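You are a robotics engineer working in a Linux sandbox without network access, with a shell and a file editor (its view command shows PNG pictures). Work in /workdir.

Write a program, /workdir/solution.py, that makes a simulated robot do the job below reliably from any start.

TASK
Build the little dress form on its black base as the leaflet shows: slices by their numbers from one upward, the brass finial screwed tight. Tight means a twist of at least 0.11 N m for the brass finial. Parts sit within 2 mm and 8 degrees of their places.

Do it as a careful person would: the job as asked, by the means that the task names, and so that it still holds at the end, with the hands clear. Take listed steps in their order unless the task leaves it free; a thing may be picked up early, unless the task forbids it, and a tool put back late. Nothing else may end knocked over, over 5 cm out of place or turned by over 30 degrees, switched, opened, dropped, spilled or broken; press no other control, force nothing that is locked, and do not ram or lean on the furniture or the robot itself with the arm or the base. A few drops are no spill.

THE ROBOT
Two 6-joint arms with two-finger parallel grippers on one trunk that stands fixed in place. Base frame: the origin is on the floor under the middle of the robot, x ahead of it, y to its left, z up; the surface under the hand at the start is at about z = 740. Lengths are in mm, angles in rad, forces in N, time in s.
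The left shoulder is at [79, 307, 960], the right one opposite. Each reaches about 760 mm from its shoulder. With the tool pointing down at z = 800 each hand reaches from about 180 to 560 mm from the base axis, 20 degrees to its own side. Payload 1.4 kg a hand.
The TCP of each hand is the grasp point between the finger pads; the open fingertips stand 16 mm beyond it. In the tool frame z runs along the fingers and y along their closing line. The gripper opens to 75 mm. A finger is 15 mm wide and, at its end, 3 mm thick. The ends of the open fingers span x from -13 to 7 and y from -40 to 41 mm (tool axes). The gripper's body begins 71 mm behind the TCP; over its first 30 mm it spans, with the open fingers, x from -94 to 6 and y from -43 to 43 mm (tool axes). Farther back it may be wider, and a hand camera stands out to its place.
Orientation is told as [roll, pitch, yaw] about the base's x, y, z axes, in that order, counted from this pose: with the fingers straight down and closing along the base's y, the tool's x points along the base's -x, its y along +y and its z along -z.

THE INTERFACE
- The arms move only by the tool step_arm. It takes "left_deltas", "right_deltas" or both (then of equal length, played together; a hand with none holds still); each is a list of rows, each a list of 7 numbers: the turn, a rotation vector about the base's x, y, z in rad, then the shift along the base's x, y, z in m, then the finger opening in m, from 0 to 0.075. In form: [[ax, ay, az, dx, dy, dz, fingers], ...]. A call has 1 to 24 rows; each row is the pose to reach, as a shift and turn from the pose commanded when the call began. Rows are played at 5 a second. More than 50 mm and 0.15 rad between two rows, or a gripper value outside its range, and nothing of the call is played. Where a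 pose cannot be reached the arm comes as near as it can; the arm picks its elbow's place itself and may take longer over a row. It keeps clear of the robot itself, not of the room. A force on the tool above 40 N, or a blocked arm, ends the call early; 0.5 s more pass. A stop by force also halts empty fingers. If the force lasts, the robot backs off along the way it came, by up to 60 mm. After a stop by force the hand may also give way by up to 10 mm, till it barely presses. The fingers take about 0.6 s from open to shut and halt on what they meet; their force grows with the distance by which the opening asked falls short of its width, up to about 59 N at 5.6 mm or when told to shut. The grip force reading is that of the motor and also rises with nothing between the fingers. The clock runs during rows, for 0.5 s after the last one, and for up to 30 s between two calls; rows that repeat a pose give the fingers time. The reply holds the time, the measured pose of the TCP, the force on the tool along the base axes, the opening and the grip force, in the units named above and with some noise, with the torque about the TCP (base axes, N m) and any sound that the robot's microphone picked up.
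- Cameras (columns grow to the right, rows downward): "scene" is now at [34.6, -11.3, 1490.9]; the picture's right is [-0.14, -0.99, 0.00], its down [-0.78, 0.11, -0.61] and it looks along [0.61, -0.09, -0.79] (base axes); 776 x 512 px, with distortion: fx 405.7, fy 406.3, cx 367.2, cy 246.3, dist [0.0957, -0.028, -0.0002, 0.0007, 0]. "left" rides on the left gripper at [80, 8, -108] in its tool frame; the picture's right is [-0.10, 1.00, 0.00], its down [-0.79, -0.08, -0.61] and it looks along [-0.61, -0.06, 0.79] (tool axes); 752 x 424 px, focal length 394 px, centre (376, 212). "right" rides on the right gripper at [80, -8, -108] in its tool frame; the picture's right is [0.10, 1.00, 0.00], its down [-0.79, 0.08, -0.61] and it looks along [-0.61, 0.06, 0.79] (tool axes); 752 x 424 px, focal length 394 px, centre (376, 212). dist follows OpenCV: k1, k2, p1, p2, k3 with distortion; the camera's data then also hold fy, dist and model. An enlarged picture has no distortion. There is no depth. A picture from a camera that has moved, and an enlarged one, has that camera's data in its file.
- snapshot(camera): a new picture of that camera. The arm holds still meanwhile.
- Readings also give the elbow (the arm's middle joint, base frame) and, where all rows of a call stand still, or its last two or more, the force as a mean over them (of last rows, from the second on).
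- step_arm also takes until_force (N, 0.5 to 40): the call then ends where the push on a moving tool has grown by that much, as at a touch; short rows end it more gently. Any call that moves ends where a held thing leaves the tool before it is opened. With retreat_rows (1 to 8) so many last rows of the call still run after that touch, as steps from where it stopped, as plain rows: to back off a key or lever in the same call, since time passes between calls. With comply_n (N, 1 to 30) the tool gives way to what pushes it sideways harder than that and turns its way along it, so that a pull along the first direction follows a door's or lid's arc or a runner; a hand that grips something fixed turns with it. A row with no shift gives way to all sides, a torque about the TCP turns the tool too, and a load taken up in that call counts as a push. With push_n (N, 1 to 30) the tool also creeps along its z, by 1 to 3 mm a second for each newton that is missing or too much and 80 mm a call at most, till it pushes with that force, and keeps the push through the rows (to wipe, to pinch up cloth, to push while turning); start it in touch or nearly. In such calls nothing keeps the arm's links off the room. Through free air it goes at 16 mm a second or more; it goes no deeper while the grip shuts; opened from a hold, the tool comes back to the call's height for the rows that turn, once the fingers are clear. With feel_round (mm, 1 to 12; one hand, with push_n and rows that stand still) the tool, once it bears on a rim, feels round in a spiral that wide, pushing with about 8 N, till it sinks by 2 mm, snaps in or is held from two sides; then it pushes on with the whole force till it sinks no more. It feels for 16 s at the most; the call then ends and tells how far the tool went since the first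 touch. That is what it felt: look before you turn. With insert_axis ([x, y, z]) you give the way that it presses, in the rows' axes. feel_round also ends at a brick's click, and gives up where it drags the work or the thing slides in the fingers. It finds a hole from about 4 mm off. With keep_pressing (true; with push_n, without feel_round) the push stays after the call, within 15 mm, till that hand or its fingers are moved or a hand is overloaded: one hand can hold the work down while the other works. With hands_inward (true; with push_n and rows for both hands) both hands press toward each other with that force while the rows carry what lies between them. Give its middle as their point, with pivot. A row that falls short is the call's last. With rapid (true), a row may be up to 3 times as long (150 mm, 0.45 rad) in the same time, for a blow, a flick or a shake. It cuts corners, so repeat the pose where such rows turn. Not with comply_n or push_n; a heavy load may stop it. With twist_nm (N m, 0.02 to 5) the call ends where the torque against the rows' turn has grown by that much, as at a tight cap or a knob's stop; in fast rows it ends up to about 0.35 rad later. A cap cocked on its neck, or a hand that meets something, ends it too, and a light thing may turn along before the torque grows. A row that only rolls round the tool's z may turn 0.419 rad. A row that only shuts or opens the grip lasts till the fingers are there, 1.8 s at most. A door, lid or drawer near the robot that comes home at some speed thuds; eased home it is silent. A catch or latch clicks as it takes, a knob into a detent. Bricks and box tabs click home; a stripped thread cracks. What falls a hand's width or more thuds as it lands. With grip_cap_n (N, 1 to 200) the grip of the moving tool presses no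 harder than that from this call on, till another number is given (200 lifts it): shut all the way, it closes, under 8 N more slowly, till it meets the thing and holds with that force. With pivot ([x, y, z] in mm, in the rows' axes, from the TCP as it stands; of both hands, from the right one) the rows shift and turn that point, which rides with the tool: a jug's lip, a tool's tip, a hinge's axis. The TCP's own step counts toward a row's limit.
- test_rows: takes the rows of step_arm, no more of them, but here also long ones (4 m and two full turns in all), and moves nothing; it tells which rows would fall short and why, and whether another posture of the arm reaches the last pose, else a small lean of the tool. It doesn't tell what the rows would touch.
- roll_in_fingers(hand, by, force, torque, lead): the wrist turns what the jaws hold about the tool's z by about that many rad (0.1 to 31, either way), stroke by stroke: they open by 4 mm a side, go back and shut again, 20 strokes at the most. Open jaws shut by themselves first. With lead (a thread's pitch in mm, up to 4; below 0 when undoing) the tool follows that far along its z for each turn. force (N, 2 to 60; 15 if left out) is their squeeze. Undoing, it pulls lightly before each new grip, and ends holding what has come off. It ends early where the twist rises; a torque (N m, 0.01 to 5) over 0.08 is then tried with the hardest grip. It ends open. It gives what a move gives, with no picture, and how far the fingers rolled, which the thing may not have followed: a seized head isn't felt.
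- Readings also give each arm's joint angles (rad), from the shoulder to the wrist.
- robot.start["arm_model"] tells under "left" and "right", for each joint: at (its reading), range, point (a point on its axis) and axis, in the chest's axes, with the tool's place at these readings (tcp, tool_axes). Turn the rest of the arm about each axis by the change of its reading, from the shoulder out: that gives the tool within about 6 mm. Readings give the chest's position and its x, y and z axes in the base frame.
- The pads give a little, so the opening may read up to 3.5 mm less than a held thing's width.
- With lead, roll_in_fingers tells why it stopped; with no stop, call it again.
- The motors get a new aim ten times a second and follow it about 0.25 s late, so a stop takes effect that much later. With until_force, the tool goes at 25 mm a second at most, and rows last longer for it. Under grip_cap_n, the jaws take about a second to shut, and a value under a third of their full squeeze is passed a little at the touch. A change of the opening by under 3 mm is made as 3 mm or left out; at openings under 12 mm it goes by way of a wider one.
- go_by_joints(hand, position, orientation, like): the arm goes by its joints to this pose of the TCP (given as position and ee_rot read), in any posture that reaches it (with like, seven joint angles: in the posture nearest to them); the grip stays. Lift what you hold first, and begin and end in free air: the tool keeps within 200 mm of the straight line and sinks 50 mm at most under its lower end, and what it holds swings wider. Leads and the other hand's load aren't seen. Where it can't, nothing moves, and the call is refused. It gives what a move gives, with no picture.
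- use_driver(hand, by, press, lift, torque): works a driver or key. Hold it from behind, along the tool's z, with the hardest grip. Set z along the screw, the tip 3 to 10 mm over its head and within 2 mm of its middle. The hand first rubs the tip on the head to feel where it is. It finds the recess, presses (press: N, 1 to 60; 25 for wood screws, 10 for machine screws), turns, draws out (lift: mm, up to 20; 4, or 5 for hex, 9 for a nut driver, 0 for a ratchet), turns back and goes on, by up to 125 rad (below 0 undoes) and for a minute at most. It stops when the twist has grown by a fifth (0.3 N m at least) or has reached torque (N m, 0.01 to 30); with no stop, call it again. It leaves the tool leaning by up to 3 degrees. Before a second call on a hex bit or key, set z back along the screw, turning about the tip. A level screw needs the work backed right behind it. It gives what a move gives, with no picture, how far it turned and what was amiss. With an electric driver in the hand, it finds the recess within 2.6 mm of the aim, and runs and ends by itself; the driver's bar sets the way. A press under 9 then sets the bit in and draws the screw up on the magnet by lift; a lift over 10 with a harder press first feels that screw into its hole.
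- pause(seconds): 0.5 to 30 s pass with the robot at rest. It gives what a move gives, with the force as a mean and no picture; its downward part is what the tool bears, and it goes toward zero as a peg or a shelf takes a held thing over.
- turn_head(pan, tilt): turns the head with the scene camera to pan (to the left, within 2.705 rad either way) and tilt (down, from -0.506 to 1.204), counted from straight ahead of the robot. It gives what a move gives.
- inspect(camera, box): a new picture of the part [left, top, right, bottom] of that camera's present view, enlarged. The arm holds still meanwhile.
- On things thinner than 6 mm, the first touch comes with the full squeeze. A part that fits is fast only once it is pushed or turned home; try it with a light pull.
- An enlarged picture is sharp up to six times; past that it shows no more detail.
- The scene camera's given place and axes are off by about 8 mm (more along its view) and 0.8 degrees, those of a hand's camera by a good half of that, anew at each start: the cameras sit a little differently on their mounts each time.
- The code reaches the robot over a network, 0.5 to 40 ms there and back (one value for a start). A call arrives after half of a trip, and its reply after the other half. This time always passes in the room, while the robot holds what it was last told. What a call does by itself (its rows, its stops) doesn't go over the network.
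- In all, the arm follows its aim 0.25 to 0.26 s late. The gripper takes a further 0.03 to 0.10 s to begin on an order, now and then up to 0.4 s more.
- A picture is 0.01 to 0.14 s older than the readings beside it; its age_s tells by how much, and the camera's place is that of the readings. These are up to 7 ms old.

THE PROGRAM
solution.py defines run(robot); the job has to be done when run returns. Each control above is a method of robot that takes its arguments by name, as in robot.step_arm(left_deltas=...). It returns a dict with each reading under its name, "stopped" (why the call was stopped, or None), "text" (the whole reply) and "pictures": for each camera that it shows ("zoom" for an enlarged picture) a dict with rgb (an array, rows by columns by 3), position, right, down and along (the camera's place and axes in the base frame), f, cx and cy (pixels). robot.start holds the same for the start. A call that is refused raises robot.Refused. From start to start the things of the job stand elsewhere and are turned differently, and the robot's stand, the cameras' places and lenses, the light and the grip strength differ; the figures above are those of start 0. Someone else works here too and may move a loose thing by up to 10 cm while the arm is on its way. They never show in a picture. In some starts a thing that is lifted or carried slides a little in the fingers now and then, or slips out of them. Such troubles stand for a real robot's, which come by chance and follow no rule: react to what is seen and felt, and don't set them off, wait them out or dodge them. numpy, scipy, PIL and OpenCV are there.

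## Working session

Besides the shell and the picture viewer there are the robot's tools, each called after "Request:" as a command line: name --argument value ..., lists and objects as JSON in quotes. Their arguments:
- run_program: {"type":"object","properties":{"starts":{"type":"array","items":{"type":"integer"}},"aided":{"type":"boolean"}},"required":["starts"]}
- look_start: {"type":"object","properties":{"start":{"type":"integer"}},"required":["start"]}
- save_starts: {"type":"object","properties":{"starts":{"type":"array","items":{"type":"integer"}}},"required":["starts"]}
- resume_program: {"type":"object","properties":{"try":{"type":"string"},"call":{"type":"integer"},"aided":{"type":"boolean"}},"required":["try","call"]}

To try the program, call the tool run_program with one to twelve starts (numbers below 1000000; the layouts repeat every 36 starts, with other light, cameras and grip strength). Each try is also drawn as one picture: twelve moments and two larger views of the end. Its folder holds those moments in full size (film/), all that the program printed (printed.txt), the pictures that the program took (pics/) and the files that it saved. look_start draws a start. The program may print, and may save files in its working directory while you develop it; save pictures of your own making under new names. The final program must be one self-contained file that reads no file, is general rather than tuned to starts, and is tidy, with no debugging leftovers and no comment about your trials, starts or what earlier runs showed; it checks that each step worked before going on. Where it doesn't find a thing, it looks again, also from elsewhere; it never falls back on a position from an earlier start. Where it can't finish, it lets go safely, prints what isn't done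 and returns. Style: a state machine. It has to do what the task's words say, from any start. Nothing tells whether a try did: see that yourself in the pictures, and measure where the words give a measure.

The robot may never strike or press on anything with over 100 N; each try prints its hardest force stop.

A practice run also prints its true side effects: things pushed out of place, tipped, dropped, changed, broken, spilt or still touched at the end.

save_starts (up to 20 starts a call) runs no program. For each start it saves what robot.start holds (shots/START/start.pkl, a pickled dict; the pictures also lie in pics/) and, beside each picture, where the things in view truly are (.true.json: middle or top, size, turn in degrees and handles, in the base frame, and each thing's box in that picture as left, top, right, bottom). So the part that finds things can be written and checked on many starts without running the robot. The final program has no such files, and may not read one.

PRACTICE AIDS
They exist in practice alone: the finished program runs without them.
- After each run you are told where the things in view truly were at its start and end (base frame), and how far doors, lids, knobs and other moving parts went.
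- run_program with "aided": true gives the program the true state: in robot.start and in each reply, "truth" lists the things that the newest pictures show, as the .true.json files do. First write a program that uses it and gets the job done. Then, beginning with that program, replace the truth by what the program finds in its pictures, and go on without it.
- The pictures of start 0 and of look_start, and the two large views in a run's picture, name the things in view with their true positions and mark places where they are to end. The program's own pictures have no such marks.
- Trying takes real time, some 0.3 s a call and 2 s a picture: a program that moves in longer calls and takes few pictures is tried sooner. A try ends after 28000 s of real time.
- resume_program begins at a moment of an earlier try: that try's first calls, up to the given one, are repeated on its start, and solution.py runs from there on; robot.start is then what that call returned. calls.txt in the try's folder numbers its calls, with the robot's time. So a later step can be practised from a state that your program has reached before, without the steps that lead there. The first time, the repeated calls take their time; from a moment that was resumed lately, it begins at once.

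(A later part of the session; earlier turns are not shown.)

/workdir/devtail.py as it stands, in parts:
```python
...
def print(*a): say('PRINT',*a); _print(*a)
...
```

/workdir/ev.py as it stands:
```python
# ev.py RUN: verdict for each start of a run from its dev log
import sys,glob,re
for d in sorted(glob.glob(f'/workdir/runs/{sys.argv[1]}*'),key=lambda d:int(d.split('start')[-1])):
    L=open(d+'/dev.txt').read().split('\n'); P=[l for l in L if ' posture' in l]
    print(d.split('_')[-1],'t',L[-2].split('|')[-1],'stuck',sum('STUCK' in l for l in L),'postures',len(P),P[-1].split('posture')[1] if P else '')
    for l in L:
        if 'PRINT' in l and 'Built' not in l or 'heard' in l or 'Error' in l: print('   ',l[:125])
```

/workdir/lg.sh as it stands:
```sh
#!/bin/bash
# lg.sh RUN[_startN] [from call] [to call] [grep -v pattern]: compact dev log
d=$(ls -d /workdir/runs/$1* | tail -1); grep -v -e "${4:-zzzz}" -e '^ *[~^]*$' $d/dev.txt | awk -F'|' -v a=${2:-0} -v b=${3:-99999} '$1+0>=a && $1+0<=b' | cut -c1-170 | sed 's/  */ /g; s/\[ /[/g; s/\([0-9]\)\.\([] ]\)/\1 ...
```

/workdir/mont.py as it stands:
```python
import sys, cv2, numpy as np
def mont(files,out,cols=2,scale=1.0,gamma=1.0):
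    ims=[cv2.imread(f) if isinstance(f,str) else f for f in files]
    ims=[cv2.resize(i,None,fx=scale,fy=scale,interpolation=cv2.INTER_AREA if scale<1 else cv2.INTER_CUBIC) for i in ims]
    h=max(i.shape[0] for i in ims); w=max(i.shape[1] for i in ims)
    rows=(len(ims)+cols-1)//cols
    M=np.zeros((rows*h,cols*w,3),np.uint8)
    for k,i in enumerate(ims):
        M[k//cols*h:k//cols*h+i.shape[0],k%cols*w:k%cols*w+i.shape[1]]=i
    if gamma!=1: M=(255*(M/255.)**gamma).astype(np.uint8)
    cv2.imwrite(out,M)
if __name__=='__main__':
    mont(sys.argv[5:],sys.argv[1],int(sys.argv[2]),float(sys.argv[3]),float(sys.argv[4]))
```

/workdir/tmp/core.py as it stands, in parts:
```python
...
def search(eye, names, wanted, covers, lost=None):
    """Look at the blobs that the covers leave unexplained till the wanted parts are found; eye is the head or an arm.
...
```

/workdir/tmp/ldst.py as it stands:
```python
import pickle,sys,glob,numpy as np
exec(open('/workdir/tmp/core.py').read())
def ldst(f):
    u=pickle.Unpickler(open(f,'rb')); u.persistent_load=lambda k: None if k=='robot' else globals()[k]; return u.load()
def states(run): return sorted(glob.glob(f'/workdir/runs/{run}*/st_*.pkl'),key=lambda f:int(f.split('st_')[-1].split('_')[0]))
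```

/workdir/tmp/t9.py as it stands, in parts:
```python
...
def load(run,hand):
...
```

View /workdir/tmp/m1.png

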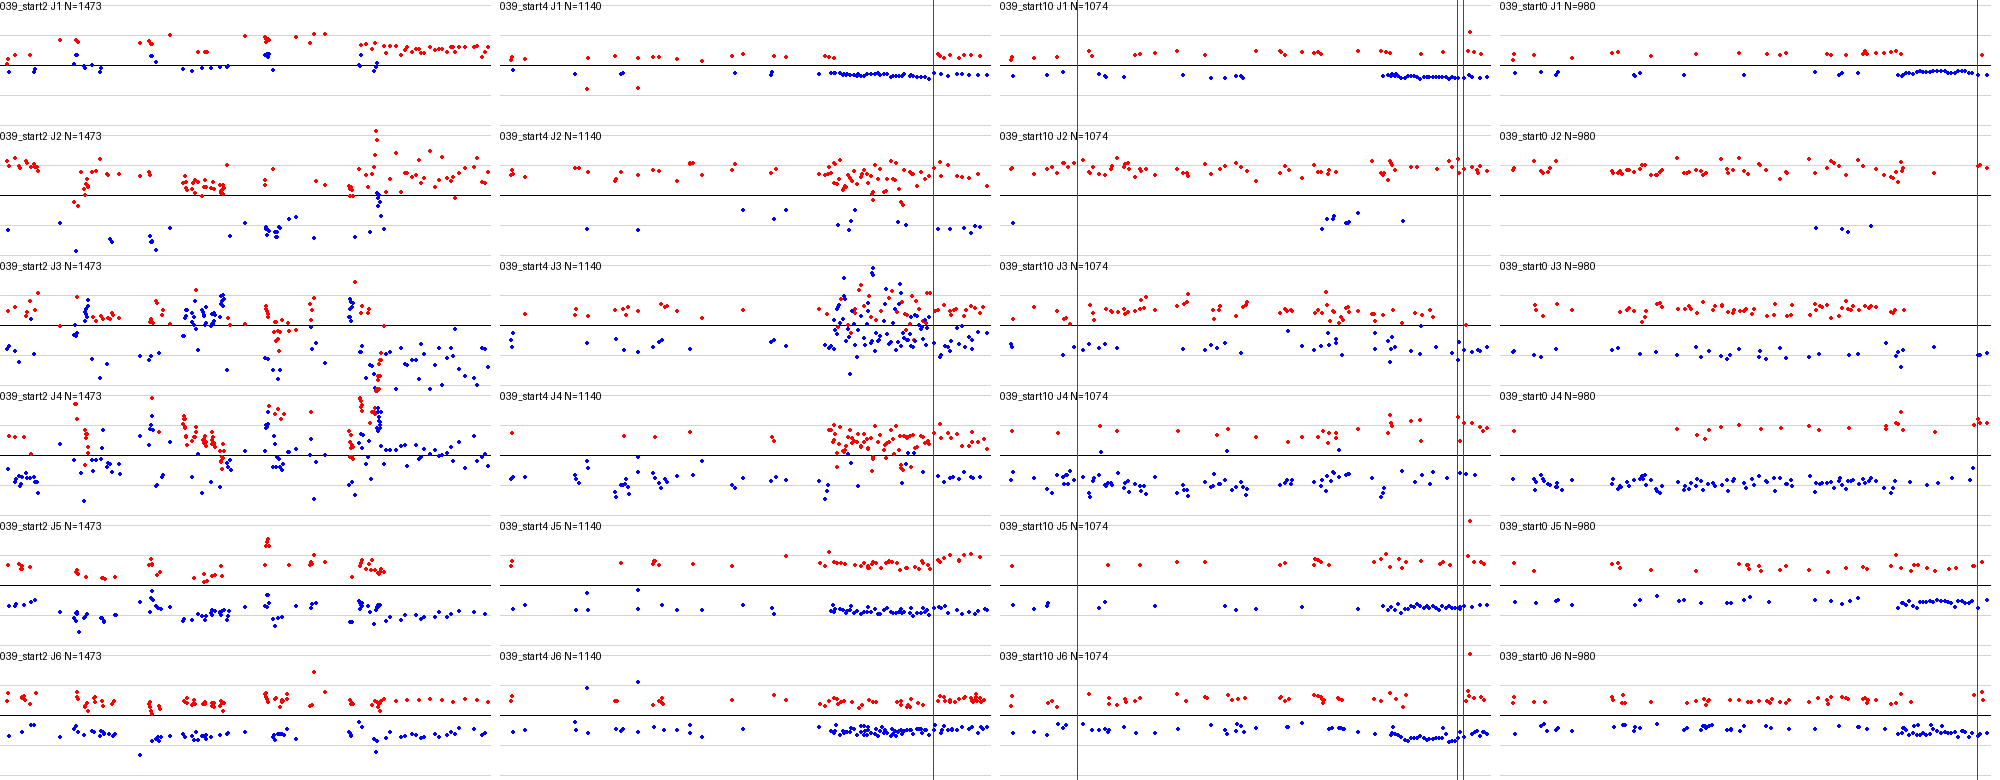

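```bash
cd /workdir/tmp; python3 t8.py 039_start2 right 112 192 | cut -c1-120; cd ..; ./lg.sh 039_start2 108 200 | cut -c1-110
```

```text
[0.0, 0.1, 960.0] [[1.0, -0.0001, 0.0], [0.0001, 1.0, 0.0], [0.0, 0.0, 1.0]]
113 6 moved  push-lead [ -9  24  32 -38  -1 -15] end [ -1  -8  11 -16   0   0] qp-qj [ 0  0  1  2 -1  1] j3 0.0
116 2 moved [0 0 0 0 0 0] push-lead [ -1  -8  11 -16   0   0] end [ -1  -8  11 -16   0   0] qp-qj [0 0 2 0 1 1] j3 0.0
117 3 moved [ 38 -63  -3  77  13  43] push-lead [ -4 -15  23   5  16   6] end [  9 -34 -22  38  21  22] qp-qj [ 1  2 -4 
119 24 moved [-1558  -635   382   543  -611  -970] push-lead [61 -2  9 -6  2 20] end [ -5 -29  26  17 -24 -22] qp-qj [-1
120 4 moved [-259 -112   84   82 -103 -166] push-lead [55  3 -8  4  0 19] end [-11 -24   9  27 -27 -23] qp-qj [-1  0  1 
178 24 moved [ 767  -54  454 -730 -531 -595] push-lead [ -8 -31 -10  31  -4   3] end [ 25 -34   9   1 -26 -22] qp-qj [-1
179 10 moved [ 230  -23  138 -216 -155 -174] push-lead [ 25 -28  -1  11 -27 -22] end [ 18  -8 -23  33  -9  -7] qp-qj [-1
[ 0.  -0.   2.4  0.3  0.9 -0.9]
109|57|176 measure 75 62 62 67 [0.4 0.1 -0.5] [-0.6 -0.4 12.6] dv [-0.4 -0.1 0]
112|59|178 measure 76 66 down [-0.2 1.8 5.9]
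115|61|180 measure 74 68 down [-0.1 1.3 0.2]
118|62|182 released 83 [0.1 -0.7 -0.7] [-1.1 2.2 1.1] stem[495 10 799] y-91 t0
120|62|190 == pick hem left [70 40] True 0.0 tilt 0 [642 221]
122|63|194 sight 83 l hem [0.8 -0.2 -0.7] [1.4 1.3 0.5]
124|64|195 sight 80 l hem [0.6 -0.1 -0.2] [0.3 3.1 0.2]
131|65|204 grip 20.2 21.5 0.83
133|66|205 inhand 83 83 [0 0 -0.5] [0.7 0 0.1]
133|66|205 -- carry hem left [70 39] True 0.0 tilt 0 [488 20]
134|66|208 TEXT heard: thud
134|66|208 TEXT stopped in row 9 (left hand): the held thing left the tool; the commanded pose is now the meas
135|66|209 PRINT hem: stopped in row 9 (left hand): the held thing left the tool; the commanded pose is now th
135|66|209 -- recover
137|66|212 -- survey
143|69|220 search head hm:61[601 94]
147|72|229 search head hm:64[607 94]
147|72|229 == pick hem left [0 40] False 1.6 tilt 1 [607 94]
150|73|247 sight 59 l hem [1 0.6 0.6] [-12 -3.2 1.3]
152|74|248 sight 62 l hem [-0.7 0.2 -0.3] [0.1 -0.7 -0.4]
156|75|254 grip 10.9 12.0 0.64
158|76|255 inhand 71 70 [0.2 0.1 0] [0 0.2 0.2]
158|76|255 -- stage
158|76|255 -- put_down hem left [0 40] False 0.4 tilt 0 [630 230]
160|77|260 inhand 73 73 [-0.2 0 -0.2] [0 -0.1 0.1]
166|78|267 == pick hem left [70 40] True 0.4 tilt 0 [632 231]
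168|79|271 sight 83 l hem [0.7 0 -1.3] [-1.5 -0.3 0.2]
170|80|273 sight 83 l hem [0.5 0.1 -0.6] [-0.3 2.2 0.8]
174|81|278 grip 20.2 21.5 0.86
176|82|279 inhand 48 87 [0.1 -0.1 -0.2] [0.5 -0.4 -0.6]
176|82|279 -- carry hem left [69 40] True 0.0 tilt 0 [488 20]
180|83|292 sight 41 r stack [0.1 0.1 -0.6] [1.4 3 -2.8]
181|84|292 inhand 86 86 [0 0 0.1] [0.1 0.1 -0.1]
182|85|292 sight 72 l stack [-0.8 -0.3 0.2] [-0.4 -4.1 3.9]
185|87|294 measure 87 73 64 86 [0.7 0.4 0.1] [-5.2 -0.1 21.4] dv [2.7 -1.7 -1.5]
188|89|296 measure 85 74 54 87 [0.4 0 0] [-1 2.5 11] dv [2 -1 -1.2]
195|91|303 measure 86 74 56 89 [-0.4 0.2 1] [-0.6 0.7 12.9] dv [1.6 -0.9 -0.9]
198|93|305 measure 84 74 51 87 [-0.3 0.3 0.9] [0.4 -0.1 11] dv [1.7 -0.9 -1]
```

```bash
cd /workdir/tmp; python3 - <<'E'
import pickle,glob,collections,re
from ldst import *
L,F=pickle.load(open('/workdir/runs/039_start2/log.pkl','rb'))
print(L[133]['r']['text'][:900])
C=collections.Counter()
for f in sorted(glob.glob('/workdir/runs/03*/log.pkl')):
    try: L,F=pickle.load(open(f,'rb'))
    except Exception as e: continue
    for e in L:
        for l in e['r'].get('text','').split('\n'):
            k=re.sub(r'[-\d.]+','#',l)
            if not re.match(r'(left|right|chest|clock|head|picture|Picture)',k): C[k[:200]]+=1
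for k,v in C.most_common(40): print(v,k)
E
```

```text
clock: 208.5
left_position: [515.2, 43.3, 886.6]
left_ee_rot: [0.023, -0.742, -0.302]
left_wrist_force: [0.9, 0.4, -0.9]
left_torque: [0.02, 0.02, 0.02]
left_opening: 0.0
left_gripper_force: 44.9
left_joint angles: [0.559, 0.562, 0.0, 1.607, 0.251, 1.766, 0.192]
left_elbow: [195.9, 214.9, 1183.2]
right_position: [198.7, -518.1, 976.8]
right_ee_rot: [-0.002, -0.091, -0.901]
right_wrist_force: [0.1, 0.6, -1.5]
right_torque: [-0.04, -0.02, 0.02]
right_opening: 36.2
right_gripper_force: 0.1
right_joint angles: [-0.993, 0.03, 0.0, 1.796, 1.223, 1.566, -0.091]
right_elbow: [75.1, -323.1, 1224.1]
left joints allow a turn about the tool's z of: [2.269, -1.92]
chest position: [0.0, 0.1, 960.0]
chest axes: [[1.0, 0.0, 0.0], [0.0, 1.0, 0.0], [0.0, 0.0, 1.0]]
head pan, tilt: [-0.101, 0.981]
heard: thud
stopped in row 9 (left hand): the held thing left the tool; the commanded pose is now the measured
3798 # times; it has an f, cx and cy of its own
143 taken
56 stops so far: #, the hardest at # N
7 stopped in row # (right hand): the torque grew by the amount asked; the commanded pose is now the measured one
3 stopped in row # (right hand): the held thing left the tool; the commanded pose is now the measured one
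3 stopped in row # (left hand): the force on the tool passed its limit at # N (the readings are from after the stop); the commanded pose is now the measured one
2 the left forearm leant on something, up to # N
2 stopped in row # (left hand): the held thing left the tool; the commanded pose is now the measured one
2 heard: thud
1 heard: thud, thud, thud
```

```bash
cd /workdir; cat tmp/ed.py; ./lg.sh 039_start4 | sed -n '/-- tighten/,$p' | cut -c1-150; python3 ev.py 039 | grep -v "^   "; python3 ev.py 036| grep -v "^   "; python3 ev.py 034| grep -v "^   "
```

```text
def sub(f,a,b):
    s=open(f).read(); assert s.count(a)==1,(f,a[:60],s.count(a)); open(f,'w').write(s.replace(a,b))
def between(f,a,b,new):
    s=open(f).read(); assert s.count(a)==1,(f,a,s.count(a)); i=s.index(a); j=s.index(b,i+1); open(f,'w').write(s[:i]+new+s[j:])
998|389|1512 -- tighten
1000|390|1516 measure 62 49 yaw 99 [397.5 152.9 1031.7] tw -37 rise 1.03 neck[398 162 1021] y-130 t0 finial[398 162 1045] y123 t0
1002|390|1520 grip 21.0 21.8 30 0.49
1003|390|1525 TEXT stopped in row 12 (right hand): the torque grew by the amount asked; the commanded pose is now the measured one
1003|390|1525 turn True yaw 58 [-0.6, -0.5, -0.4] [-0.08, 0.02, 0.03]
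1005|392|1525 posture 53 32 [0.1 3.1] -55.2 s5:95,63,-32 s7:95,63,-42 s9:95,65,-51 nk:96,65,-61 fl:95,65,183
1010|393|1532 measure 58 49 yaw 99 [396.5 151.9 1031.7] tw -30 rise 1.12 neck[396 161 1021] y-120 t0 finial[396 161 1045] y123 t0
1012|395|1532 posture 50 54 [0.7 0.5] -31.8 s5:96,62,-22 s7:97,62,-27 s9:97,62,-32 nk:96,61,-30 fl:96,61,213
1012|395|1532 -- straighten
1014|396|1534 measure 61 69 yaw 99 [397.2 150.6 1032.4] tw -32 rise 0.80 neck[396 161 1021] y-120 t0 finial[396 161 1045] y123 t0
1016|398|1534 x posture 50 19
1016|398|1534 PRINT finial: the top of the form is not to be seen
1016|398|1534 -- recover
1018|398|1537 -- engage
1020|399|1541 measure 59 59 yaw 56 [395.3 150.3 1032.1] tw -18 rise 0.63 neck[396 161 1021] y-120 t0 finial[396 161 1045] y123 t0
1023|400|1544 measure 60 62 yaw 56 [394.9 150.4 1031.6] tw -28 rise 0.68 neck[396 161 1021] y-120 t0 finial[396 161 1045] y123 t0
1025|401|1547 measure 43 53 yaw 12 [395.5 151.7 1032] tw -45 rise 0.73 neck[396 161 1021] y-120 t0 finial[396 161 1045] y123 t0
1027|402|1552 measure 59 53 yaw 99 [396.2 151.3 1031.9] tw -32 rise 0.67 neck[396 161 1021] y-119 t0 finial[396 161 1045] y124 t0
1027|402|1552 -- straighten
1029|403|1554 measure 57 68 yaw 99 [396.7 150.7 1032.4] tw -31 rise 0.70 neck[396 161 1021] y-119 t0 finial[396 161 1045] y124 t0
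1031|405|1554 posture 50 32 [0.8 0.2] -32.5 s5:96,62,-22 s7:97,62,-27 s9:97,62,-32 nk:96,61,-29 fl:96,61,214
1033|406|1558 measure 48 50 yaw 21 [395.7 151.9 1031.6] tw -51 rise 0.75 neck[396 161 1021] y-119 t0 finial[396 161 1045] y124 t0
1036|406|1563 grip 21.1 21.8 15 0.5
1040|406|1580 turn False yaw 54 [6.8, 6.7, 4.1] [-0.1, 0.1, 0.14]
1043|407|1585 measure 58 68 yaw 99 [395.8 148.6 1031.6] tw -10 rise 0.70 neck[395 160 1021] y-83 t0 finial[395 160 1045] y161 t0
1045|409|1585 posture 50 54 [0.1 -1.5] 5.9 s5:94,59,7 s7:96,58,7 s9:95,59,7 nk:95,60,7 fl:95,60,251
1047|410|1588 measure 63 58 yaw 59 [394.5 148.7 1032] tw 7 rise 0.69 neck[395 159 1021] y-84 t0 finial[395 159 1045] y159 t0
1054|410|1599 grip 21.1 21.8 15 0.58
1055|410|1602 turn False yaw 53 [7.3, 7.6, 4.1] [-0.11, 0.07, 0.15]
1056|411|1602 measure 59 57 yaw 53 [394.3 149.8 1032.3] tw 0 rise 0.70 neck[396 160 1021] y-90 t0 finial[396 160 1045] y153 t0
1059|412|1605 measure 59 51 yaw 53 [395 149.8 1031.6] tw 0 rise 0.74 neck[395 159 1021] y-91 t1 finial[395 159 1045] y153 t1
1061|413|1607 measure 59 51 yaw 53 [394.7 149.3 1031.5] tw 0 rise 0.77 neck[394 159 1021] y-91 t1 finial[395 159 1045] y153 t1
1064|414|1611 measure 63 51 yaw 99 [394.1 149.7 1031.9] tw 0 rise 1.00 neck[395 159 1021] y-91 t0 finial[395 159 1045] y153 t0
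1066|416|1611 posture 50 53 [-0.7 -1.8] -1.5 s5:94,59,5 s7:94,58,3 s9:94,59,0 nk:95,59,-1 fl:95,59,243
1068|417|1615 measure 58 60 yaw 51 [394.5 148.5 1032] tw -1 rise 0.87 neck[394 159 1021] y-91 t0 finial[394 159 1045] y153 t0
1070|417|1619 grip 21.0 21.8 15 0.6
1073|417|1634 turn False yaw 52 [-0.3, -1.5, -0.1] [0.09, -0.08, 0.15]
1076|418|1638 measure 64 55 yaw 99 [394.8 150.4 1032.2] tw 4 rise 1.02 neck[394 161 1021] y-85 t0 finial[394 161 1045] y159 t0
1078|420|1638 posture 50 49 [-1.2 -0.5] 2.7 s5:95,59,4 s7:94,59,4 s9:94,60,3 nk:94,61,5 fl:94,61,249
1080|421|1642 measure 59 63 yaw 56 [393.8 150.3 1031.8] tw 4 rise 0.67 neck[394 161 1021] y-85 t0 finial[394 161 1045] y159 t0
1085|421|1650 grip 21.0 21.8 15 0.63
1086|421|1653 turn False yaw 53 [5.4, 5.7, 3.0] [-0.03, 0.05, 0.14]
1087|422|1653 measure 58 55 yaw 53 [394.3 150.6 1032.5] tw 1 rise 0.81 neck[396 161 1021] y-88 t0 finial[396 161 1045] y156 t0
1089|423|1655 measure 56 53 yaw 53 [394.9 149.8 1031.8] tw 1 rise 0.81 neck[396 160 1021] y-88 t1 finial[396 161 1045] y156 t1
1092|424|1659 measure 60 70 yaw 99 [395.3 149.8 1032.1] tw 1 rise 0.94 neck[395 160 1021] y-88 t0 finial[395 160 1045] y156 t0
1094|426|1659 posture 51 38 [0.1 -1.2] 2.4 s5:95,59,4 s7:94,59,4 s9:95,60,2 nk:95,60,2 fl:95,60,246
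1096|427|1663 measure 59 62 yaw 55 [394.3 148.1 1032.1] tw 1 rise 0.58 neck[395 160 1021] y-88 t0 finial[395 160 1045] y155 t0
1101|427|1671 grip 21.1 21.8 15 0.62
1102|427|1674 turn False yaw 53 [6.7, 7.4, 3.6] [-0.04, 0.06, 0.15]
1103|428|1674 measure 53 60 yaw 53 [395.7 151.5 1032.6] tw 11 rise 0.63 neck[397 161 1021] y-74 t0 finial[397 161 1045] y151 t0
1106|429|1677 measure 53 54 yaw 53 [395 149.9 1031.9] tw 12 rise 0.58 neck[395 160 1021] y-74 t1 finial[395 160 1045] y151 t1
1109|430|1680 measure 54 60 yaw 53 [393.9 149.4 1032.1] tw 14 rise 0.89 neck[394 161 1022] y-75 t2 finial[394 161 1045] y150 t2
1113|431|1686 measure 70 75 yaw 99 [394.9 149.4 1032.3] tw 7 rise 0.71 neck[394 161 1021] y-75 t0 finial[394 161 1045] y150 t0
1115|433|1686 posture 51 49 [-0.5 -0.2] 14.2 s5:94,60,7 s7:95,61,10 s9:95,60,14 nk:94,61,15 fl:94,61,240
1117|434|1689 measure 50 65 yaw 66 [394.2 148.6 1032.3] tw 14 rise 0.60 neck[394 161 1021] y-75 t0 finial[394 161 1045] y150 t0
1121|434|1696 grip 21.3 21.8 15 0.65
1122|434|1699 turn False yaw 52 [1.8, 0.3, 0.0] [0.12, -0.11, 0.11]
1123|435|1699 measure 56 55 yaw 52 [394.7 150.7 1032.7] tw -1 rise 0.69 neck[396 161 1021] y-90 t0 finial[396 160 1045] y135 t0
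1126|436|1702 measure 53 60 yaw 52 [394.7 147.5 1032.2] tw -2 rise 0.58 neck[395 159 1021] y-90 t0 finial[396 159 1045] y135 t0
1129|437|1705 measure 54 62 yaw 52 [393.7 147.5 1032.5] tw -2 rise 0.57 neck[394 160 1022] y-90 t1 finial[394 160 1045] y135 t1
1134|438|1712 measure 62 75 yaw 99 [395.3 148.4 1032.5] tw 0 rise 0.70 neck[394 160 1021] y-90 t0 finial[394 160 1045] y135 t0
1136|440|1712 posture 50 36 [-0.9 -0.8] -0.3 s5:94,60,6 s7:94,60,5 s9:95,60,1 nk:94,60,0 fl:94,60,225
1136|440|1712 -- finish
1142|442|1723 posture 54 57 [-1.1 -0.8] -0.2 s5:94,60,6 s7:94,60,5 s9:95,60,1 nk:94,60,0 fl:94,60,225
1142|442|1723 PRINT Built, with the finial tight; the top stands 1.3 mm and 0 degrees off.
1142|442|1723 real 2642 cpu 227
start0 t 1398 real 1945 cpu 169 stuck 0 postures 5  39 57 [-1.  -0.5] -1.3 s5:93,60,-4 s7:94,59,-1 s9:94,60,-2 nk:94,60,-2 fl:94,60,217
start2 t 2320 real 2138 cpu 387 stuck 1 postures 0 
start4 t 1723 real 2642 cpu 227 stuck 4 postures 11  54 57 [-1.1 -0.8] -0.2 s5:94,60,6 s7:94,60,5 s9:95,60,1 nk:94,60,0 fl:94,60,225
start10 t 1608 real 2519 cpu 189 stuck 9 postures 7  49 54 [-0.1  0.3] 0.1 s5:44,10,-1 s7:44,9,1 s9:45,10,-1 nk:45,10,-1 fl:45,10,239
start3 t 1773 real 470 cpu 8 stuck 0 postures 7  47 51 [ 1.3 -0.6] -0.9 s5:45,60,-1 s7:46,60,1 s9:46,60,-1 nk:46,59,-1 fl:46,59,199
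start0 t 236 real 233 cpu 67 stuck 0 postures 0 
start5 t 258 real 260 cpu 78 stuck 0 postures 0 
start8 t 274 real 265 cpu 69 stuck 0 postures 0 
```

```bash
cd /workdir; ls runs/039_start4 | grep -v "^st_"; cat > tmp/t10.py <<'E'
import sys,re,glob
for run in sys.argv[1:]:
    d=sorted(glob.glob(f'/workdir/runs/{run}*'))[0]; out=[]; last=None
    for l in open(d+'/dev.txt'):
        n=l.split('|')[0]
        m=re.search(r'rise ([-\d.]+) neck.*?y(-?\d+) t\d+ finial.*?y(-?\d+)',l)
        if m:
            rel=(int(m[3])-int(m[2]))%360
            if last is None or abs(rel-last)>1: out.append(f'{n}:r{m[1]},nk{int(m[2])+90},rel{rel}')
            last=rel
        elif '-- ' in l and out: out.append(l.split('-- ')[1].strip()[:12])
        elif 'turn True' in l: out.append('STOP')
        elif 'posture' in l and out and out[-1]=='STOP': out.append(l.split('posture')[1].strip())
    i=out.index('tighten') if 'tighten' in out else 0
    print(run,*out[max(i-4,0):])
E
python3 tmp/t10.py 039_start4 039_start10 039_start0 036 028 033_start0 033_start1 2>&1 | cut -c1-900; ls runs | tail -50 | tr '\n' ' '
```

```text
calls.txt
dev.txt
film
film.png
log.pkl
pics
printed.txt
solution.py
039_start4 963:r1.88,nk-37,rel197 972:r1.62,nk-38,rel117 980:r1.37,nk-38,rel34 990:r1.16,nk-38,rel309 tighten 1000:r1.03,nk-40,rel253 STOP 53 32 [0.1 3.1] -55.2 s5:95,63,-32 s7:95,63,-42 s9:95,65,-51 nk:96,65,-61 fl:95,65,183 1010:r1.12,nk-30,rel243 straighten recover engage straighten 1103:r0.63,nk16,rel225 finish
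039_start10 963:r2.02,nk-33,rel64 970:r1.83,nk-34,rel317 978:r1.61,nk-33,rel209 985:r1.17,nk-34,rel109 tighten 992:r0.85,nk-33,rel1 998:r0.69,nk-38,rel267 STOP 1005:r0.81,nk-37,rel240 STOP 46 38 [-0.5  3.8] -60.1 s5:44,13,-35 s7:45,13,-45 s9:45,13,-55 nk:45,14,-65 fl:44,14,175 straighten finish
039_start0 917:r2.03,nk-30,rel266 924:r1.66,nk-30,rel159 931:r1.35,nk-30,rel50 938:r1.10,nk-31,rel303 tighten 945:r0.86,nk-25,rel225 STOP 38 53 [2.4 4.2] -56.4 s5:96,63,-32 s7:97,63,-42 s9:97,64,-51 nk:97,64,-61 fl:97,64,158 956:r0.96,nk-30,rel219 straighten finish
036 1122:r0.56,nk-33,rel200 finish
028 1037:r1.85,nk-29,rel295 1043:r1.51,nk-30,rel197 1050:r1.30,nk-30,rel105 1057:r1.07,nk-31,rel5 tighten 1065:r0.82,nk-31,rel265 1073:r0.72,nk-37,rel186 STOP 54 54 [1.7 5.7] -60.3 s5:96,14,-35 s7:97,14,-45 s9:97,15,-55 nk:97,16,-65 fl:96,17,120 straighten recover engage screw tighten STOP STOP 53 59 [1.  3.3] -57.3 s5:95,12,-33 s7:96,13,-43 s9:96,14,-52 nk:96,14,-62 fl:96,14,123 recover engage screw tighten STOP 53 59 [3.  3.1] -56.2 s5:96,12,-32 s7:97,12,-42 s9:97,14,-51 nk:98,13,-61 fl:98,14,124 recover engage screw tighten STOP 54 59 [1.  2.8] -57.1 s5:95,12,-33 s7:96,12,-43 s9:96,13,-52 nk:96,13,-62 fl:96,13,123 straighten finish
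Traceback (most recent call last):
  File "/workdir/tmp/t10.py", line 3, in <module>
    d=sorted(glob.glob(f'/workdir/runs/{run}*'))[0]; out=[]; last=None
      ~~~~~~~~~~~~~~~~~~~~~~~~~~~~~~~~~~~~~~~~~~^^^
IndexError: list index out of range
011_start0 012_start0 012_start7 013_start0 014_start0 015_start0 016_start0 017_start0 018_start0 019_start0 020_start0 021_start0 022_start0 023_start0 024_start0 025_start0 025_start1 025_start10 025_start11 025_start2 025_start3 025_start4 025_start5 025_start6 025_start7 025_start8 025_start9 026_start1 027_start1 028_start1 029_start1 030_start1 031_start10 031_start3 031_start4 031_start9 032_start1 033_start1 034_start0 034_start5 034_start8 035_start0 036_start3 037_start2 037_start7 038_start7 039_start0 039_start10 039_start2 039_start4 
```

```bash
cd /workdir; cat show.py | head -30; python3 show.py 039_start4 395 398 405 440; cat src/c_view.py; grep -n "TOP" src/b_shapes.py
```

```text
"""show.py run pic [pic..] -> tmp/m1.png with fit overlays"""
import sys,glob,pickle,cv2,os,numpy as np
from mont import mont
def rundir(a): return sorted(glob.glob(f'/workdir/runs/{a}*'))[-1] if not os.path.isdir(a) else a
def files(d):
    fs=sorted(glob.glob(d+'/pics/*.png'),key=lambda f:int(os.path.basename(f).split('_')[0])); L=pickle.load(open(d+'/log.pkl','rb'))[0]; n=sum(len(l['pics']) for l in L); return [None]+fs[-n:]
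if __name__=='__main__':
    d=rundir(sys.argv[1]); L,F=pickle.load(open(d+'/log.pkl','rb')); fs=files(d); ims=[]
    A=[a for a in sys.argv[2:] if '=' not in a]; O=dict(a.split('=') for a in sys.argv[2:] if '=' in a)
    for a in A:
        n=int(a.rstrip('r')); im=cv2.imread(fs[n]); im=(255*(im/255.)**float(O.get('g',.8))).astype(np.uint8); y=0; txt=[]
        last={f['name']:f for f in F if f['pic']==n}
        for i,f in enumerate(last.values()):
            col=[(0,0,255),(0,255,0),(255,0,255),(0,255,255),(255,80,0)][i%5]
            if not a.endswith('r'):
                for u in f['px']: cv2.circle(im,tuple(np.round(u*16).astype(int).tolist()),12,col,-1,cv2.LINE_AA,4)
            txt.append(('%s %.2f'%(f['name'],f['q']),col))
        if im.shape[1]==752: im=im[::-1,::-1].copy()
        for t,col in [(str(n),(255,255,255))]+txt[:6]: y+=22; cv2.putText(im,t,(5,y),0,.7,(0,0,0),4); cv2.putText(im,t,(5,y),0,.7,col,2)
        ims.append(im)
    cols=int(O.get('c',2 if len(ims)<=6 else 3)); mont(ims,'/workdir/tmp/m1.png',cols,float(O.get('s',.8 if cols<=2 else .6)))
# ---------------------------------------------------------------- finding shapes in a picture

FOUND = 0.4  # the least quality of a fit that is believed
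FAINT = 0.28  # the same for things that stay where they are and show few edges


@dataclass
class Fit:
    pose: np.ndarray
    quality: float  # the share of the expected outline that the picture shows
    information: np.ndarray
    length: float  # of the expected outline


class View:
    """An undistorted picture with its camera's pose; covers lists the (shape, pose) of what may hide things."""

    def __init__(self, picture, camera, covers=()):
        self.rgb, self.camera, self.covers = picture["rgb"], camera, list(covers)
        self.f, self.centre = picture["f"], np.array([picture["cx"], picture["cy"]]) - 0.5
        self.size = np.array(self.rgb.shape[1::-1])
        self.layers, self.fields = {}, {}

    @property
    def eye(self):
        return self.camera[:3, 3]

    def project(self, points):
        local = (np.asarray(points, float) - self.eye) @ self.camera[:3, :3]
        return local[..., :2] / np.maximum(local[..., 2:], 1) * self.f + self.centre

    def ray(self, pixels):
        slope = (np.asarray(pixels, float) - self.centre) / self.f
        return np.concatenate([slope, np.ones(slope.shape[:-1] + (1,))], -1) @ self.camera[:3, :3].T

    def scale(self, T):
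        """Pixels for each mm at this pose."""
        return self.f / max(20.0, (T[:3, 3] - self.eye) @ self.camera[:3, 2])

    def inside(self, pixels, border=4):
        return ((pixels > border) & (pixels < self.size - 1 - border)).all(-1)

    @staticmethod
    def sample(image, pixels):
        pixels = pixels.astype(np.float32)
        return cv2.remap(image, pixels[..., 0], pixels[..., 1], cv2.INTER_LINEAR, borderMode=cv2.BORDER_REPLICATE)

    def tint(self, one, other):
        """The logarithm of the ratio of two colour channels, which shadows hardly change."""
        rgb = cv2.GaussianBlur(self.rgb.astype(np.float32), (0, 0), min(self.f / 1500 + 0.3, 1.2)) + 4
        return np.log(rgb[..., one] / rgb[..., other])

    def brass(self):
        """How much of each pixel shows brass, with its white highlights filled in."""
        mask = np.clip((self.tint(1, 2) - 0.45) / 0.25, 0, 1)
        solid = ndimage.binary_fill_holes(cv2.morphologyEx(mask, cv2.MORPH_CLOSE, np.ones((5, 5))) > 0.5)
        return np.maximum(mask, ndimage.binary_erosion(solid, border_value=1))

    def tones(self, knurled=False):
        """The picture as edges are sought in it; for a knurled part the brass is painted over in one colour."""
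        if knurled not in self.layers:
            rgb = self.rgb.astype(np.float32)
            if knurled:
                rgb += self.brass()[..., None] * (np.float32([255, 200, 0]) - rgb)
            self.layers[knurled] = cv2.GaussianBlur(np.sqrt(rgb + 6) * 16, (0, 0), 1.0)
        return self.layers[knurled]

    def outline(self, shape, T):
        """The edge points in sight: their places, pixels, normals in the picture and lengths."""
        index = shape.seen(apply(inv(T), self.eye))
        points = apply(T, shape.points[index])
        pixels = self.project(points)
        along = (self.project(points + 0.1 * shape.tangent[index] @ T[:3, :3].T) - pixels) * 10
        free = self.inside(pixels)
        for cover, at in self.covers:
            if cover is not shape:
                back = inv(at)
                for faces in cover.bodies:
                    free[free] = ~hidden(apply(back, points[free]), apply(back, self.eye), faces, cover.skin)
        length = norm(along) / self.scale(T) * shape.length[index]
        return points[free], pixels[free], (unit(along)[:, ::-1] * [1, -1])[free], length[free]

    def field(self, step, knurled):
        """The direction of edges, as doubled angles, on a grid of step pixels."""
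        if (step, knurled) not in self.fields:
            small = cv2.resize(self.tones(knurled), None, fx=1 / step, fy=1 / step, interpolation=cv2.INTER_AREA)
            gx, gy = cv2.Sobel(small, -1, 1, 0) / 8, cv2.Sobel(small, -1, 0, 1) / 8
            doubled = np.stack([(gx * gx - gy * gy).sum(2), 2 * (gx * gy).sum(2)], -1)
            self.fields[step, knurled] = cv2.GaussianBlur(doubled / (norm(doubled)[..., None] + 30), (0, 0), 0.9)
        return self.fields[step, knurled]

    def slide(self, shape, T, reach, grain=0.8):
        """The best shift of a shape across the picture within reach: its score and the shifted pose."""
        scale = self.scale(T)
        step = max(1, round(scale * grain))
        field, span = self.field(step, shape.knurled), int(reach * scale / step) + 1
        _, pixels, normal, length = self.outline(shape, T)
        if len(pixels) < 10:
            return -1.0, T
        cells = np.minimum(np.round((pixels + 0.5) / step - 0.5).astype(int), np.array(field.shape[1::-1]) - 1)
        low, high = cells.min(0), cells.max(0) + 1
        pattern = np.zeros((high[1] - low[1], high[0] - low[0], 2), np.float32)
        doubled = np.c_[normal[:, 0] ** 2 - normal[:, 1] ** 2, 2 * normal[:, 0] * normal[:, 1]]
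        np.add.at(pattern, (cells[:, 1] - low[1], cells[:, 0] - low[0]), doubled * length[:, None])
        area = np.pad(field, ((span, span), (span, span), (0, 0)))[low[1]:high[1] + 2 * span, low[0]:high[0] + 2 * span]
        _, score, _, at = cv2.minMaxLoc(cv2.matchTemplate(area, pattern, cv2.TM_CCORR))
        return score / length.sum(), shift(*self.camera[:3, :2] @ ((np.array(at) - span) * step / scale)) @ T

    def edges(self, shape, T, reach):
        """For each outline point: how a nudge moves it, its distance to the picture's edge, its weight and length."""
        points, pixels, normal, length = self.outline(shape, T)
        if len(points) < 10:
            return None
        scale = self.scale(T)
        width = max(reach * scale, 1.5)
        offsets = np.arange(-int(1.5 * width) - 3, int(1.5 * width) + 4)
        across = pixels[:, None] + normal[:, None] * offsets[:, None]
        along = normal[:, None, ::-1] * [1, -1] * min(2.0, 0.4 * scale)
        profile = sum(self.sample(self.tones(shape.knurled), across + along * k) for k in (-1, 0, 1)) / 3
        slope = norm(profile[:, 2:] - profile[:, :-2]) / 2
        a, b, c, offsets = slope[:, :-2], slope[:, 1:-1], slope[:, 2:], offsets[2:-2]
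        score = np.where((b >= a) & (b > c), b / (b + 8) * np.exp(-0.5 * (offsets / width) ** 2), 0)
        best = np.arange(len(score)), score.argmax(1)
        a, b, c = a[best], b[best], c[best]
        distance = (offsets[best[1]] + np.clip(0.5 * (a - c) / np.minimum(a - 2 * b + c, -1e-6), -0.5, 0.5)) / scale
        local = (points - self.eye) @ self.camera[:3, :3]
        rate = np.c_[normal, -(normal * local[:, :2]).sum(1) / local[:, 2]] * (self.f / local[:, 2:] / scale)
        rate = rate @ self.camera[:3, :3].T
        weight = length * (score[best] > 0) * b * b / (b * b + 16)
        return np.c_[np.cross(points - T[:3, 3], rate), rate], distance, weight, length

    def fit(self, shape, T, prior, trust, reaches=(2, 1.2, 0.8, 0.5, 0.35, 0.35)):
        """Pull the shape from pose T onto the picture's edges; trust is the information in the prior pose."""
        finest = 0.5 / self.scale(T)
        for reach in reaches:
            edges = self.edges(shape, T, reach)
            if edges is None:
                return Fit(T, 0.0, np.zeros((6, 6)), 0.0)
            rate, distance, weight, length = edges
            spread, pull, x = max(0.4 * reach, finest), trust @ gap(prior, T), np.zeros(6)
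            for _ in range(4):
                weighted = rate.T * (weight / (1 + ((distance - rate @ x) / spread) ** 2) ** 2 / spread ** 2 / 8)
                x = np.linalg.solve(weighted @ rate + trust, weighted @ distance + pull)
            T = nudge(T, x)
        met = abs(distance - rate @ x) < max(0.3, 1.5 * finest)
        return Fit(T, float((weight * met).sum() / length.sum()), weighted @ rate, float(length.sum()))

    def scatter(self, fit):
        """The covariance of a fit's place; sizes tell little about distance, so it is wide along the line of sight."""
        ray = fit.pose[:3, 3] - self.eye
        own = inv(fit.information / 4 + weights(0.015, 50))[3:, 3:]
        return own + np.outer(ray, ray) * 0.015 ** 2 + np.eye(3) * (0.05 / max(fit.quality, 0.01) ** 2) ** 2

    def find(self, shape, prior, trust, reach, turns=(np.eye(4),)):
        """Search for the shape within reach of the prior pose, also along the line of sight and in several turns."""
        sight = unit(prior[:3, 3] - self.eye)
        spread = np.sqrt(sight @ inv(trust)[3:, 3:] @ sight)
        step = 0.035 * norm(prior[:3, 3] - self.eye)
        count = int(min(2 * spread, reach) / step + 0.5)
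        starts = [self.slide(shape, shift(*sight * step * k) @ prior @ turned, reach)
                  for k in range(-count, count + 1) for turned in turns]
        starts = [T for _, T in sorted(starts, key=lambda start: -start[0])[:3]]
        fits = [self.fit(shape, T, prior if len(turns) == 1 else pose(T[:3, :3], prior[:3, 3]), trust) for T in starts]
        if reach < 10:
            fits.append(self.fit(shape, prior, prior, trust, (1, 0.7, 0.5, 0.35, 0.35)))
        return max(fits, key=lambda fit: fit.quality)


179:TOP = stack(len(ORDER) - 1)  # what the finial is screwed onto
```

View /workdir/tmp/m1.png

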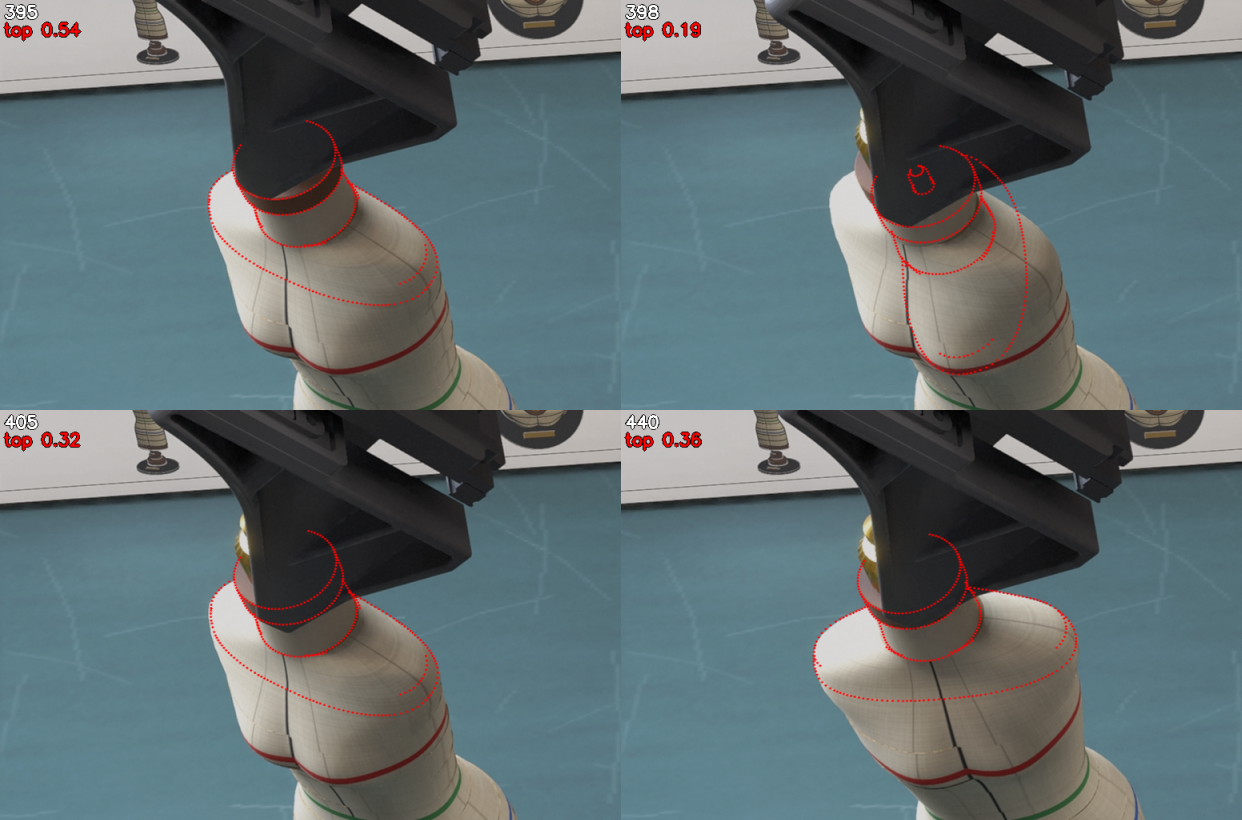

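```bash
cd /workdir; for r in 039_start0 039_start10 036 028 029 030; do echo $r; ./lg.sh $r | sed -n '/-- straighten/,$p' | grep -e posture -e "turn " | cut -d' ' -f2- | cut -c1-100 | head -16; done
```

```text
039_start0
posture 40 46 [2.1 3.5] -31.9 s5:96,62,-22 s7:96,62,-28 s9:98,62,-33 nk:97,63,-30 fl:97,63,189
turn False yaw 19 [7.2, 1.3, 3.4] [-0.04, 0.11, 0.1]
posture 40 53 [-0.9 0.1] -0.6 s5:93,60,-4 s7:94,59,-1 s9:94,60,-2 nk:94,60,-2 fl:94,60,217
posture 39 57 [-1 -0.5] -1.3 s5:93,60,-4 s7:94,59,-1 s9:94,60,-2 nk:94,60,-2 fl:94,60,217
039_start10
posture 43 36 [1.5 1.2] -35.6 s5:46,11,-23 s7:46,11,-28 s9:47,12,-34 nk:47,11,-35 fl:47,11,206
turn False yaw 39 [7.0, 3.3, 3.3] [-0.07, 0.05, 0.14]
posture 45 49 [-1.1 0.6] -1.6 s5:44,9,-2 s7:44,10,-2 s9:44,10,-2 nk:44,10,-1 fl:44,10,239
turn False yaw 36 [1.7, -0.5, -0.7] [0.1, -0.1, 0.13]
posture 44 48 [-2 0.9] -3.1 s5:44,9,-3 s7:43,10,-4 s9:43,11,-4 nk:43,10,-3 fl:43,10,237
turn False yaw 36 [-4.7, -6.6, 0.8] [0.09, -0.14, 0.15]
posture 45 47 [-0.1 -0.3] -2.2 s5:44,10,-1 s7:44,9,1 s9:45,10,-1 nk:45,10,-1 fl:45,10,239
posture 49 54 [-0.1 0.3] 0.1 s5:44,10,-1 s7:44,9,1 s9:45,10,-1 nk:45,10,-1 fl:45,10,239
036
posture 46 47 [2.4 2] -35.4 s5:46,61,-22 s7:46,61,-28 s9:48,62,-33 nk:47,62,-33 fl:47,62,167
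turn False yaw 27 [7.1, 2.5, 1.8] [-0.01, 0.03, 0.15]
posture 43 47 [-2 -2.9] 2.0 s5:43,58,-1 s7:43,58,0 s9:43,58,1 nk:43,57,2 fl:43,57,202
turn False yaw 24 [-8.9, -5.1, 0.6] [0.06, -0.11, 0.15]
posture 44 47 [-1.8 -0.4] -3.4 s5:43,60,-1 s7:43,59,0 s9:43,60,-1 nk:44,60,-2 fl:44,60,198
turn False yaw 24 [-9.3, -5.8, -0.1] [0.07, -0.14, 0.14]
posture 45 43 [0.1 1.7] 4.2 s5:44,61,2 s7:45,61,3 s9:45,61,3 nk:45,62,1 fl:45,62,202
turn False yaw 24 [0.1, -2.0, -0.9] [0.07, -0.1, 0.14]
posture 47 36 [-2.5 1.1] -2.8 s5:44,61,1 s7:44,60,1 s9:44,61,-2 nk:43,62,-4 fl:43,62,196
turn False yaw 24 [-9.9, -6.2, 0.9] [0.06, -0.12, 0.12]
posture 47 49 [1 -0.6] -2.3 s5:45,60,-1 s7:46,60,1 s9:46,60,-1 nk:46,59,-1 fl:46,59,199
posture 47 51 [1.3 -0.6] -0.9 s5:45,60,-1 s7:46,60,1 s9:46,60,-1 nk:46,59,-1 fl:46,59,199
028
posture 52 45 [2.5 2.5] -36.7 s5:96,12,-23 s7:96,12,-28 s9:98,12,-34 nk:98,13,-36 fl:98,13,150
turn False yaw 36 [5.7, 2.2, 1.7] [-0.05, 0.09, 0.17]
posture 52 41 [-1.5 -3.4] 11.2 s5:94,7,8 s7:94,7,12 s9:94,6,11 nk:94,7,11 fl:94,7,197
turn False yaw 32 [-0.3, -1.3, -0.7] [0.09, -0.11, 0.14]
posture 52 43 [-0.4 -2.3] 7.4 s5:94,9,4 s7:94,8,6 s9:94,9,6 nk:95,9,7 fl:95,9,193
turn False yaw 32 [3.6, 1.0, 0.7] [0.08, -0.11, 0.07]
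x posture 51 38
turn True yaw -5 [5.1, 6.0, 4.5] [-0.08, 0.02, 0.05]
turn True yaw 60 [-0.4, 0.3, -0.4] [-0.01, -0.03, 0.06]
posture 53 59 [1 3.3] -57.3 s5:95,12,-33 s7:96,13,-43 s9:96,14,-52 nk:96,14,-62 fl:96,14,123
x posture 53 36
turn True yaw 61 [-2.6, -1.2, 0.7] [0.03, -0.08, 0.02]
posture 53 59 [3 3.1] -56.2 s5:96,12,-32 s7:97,12,-42 s9:97,14,-51 nk:98,13,-61 fl:98,14,124
x posture 53 36
turn True yaw 57 [-3.3, -0.9, -0.2] [0.04, -0.11, 0.02]
posture 54 59 [1 2.8] -57.1 s5:95,12,-33 s7:96,12,-43 s9:96,13,-52 nk:96,13,-62 fl:96,13,123
029
030
```

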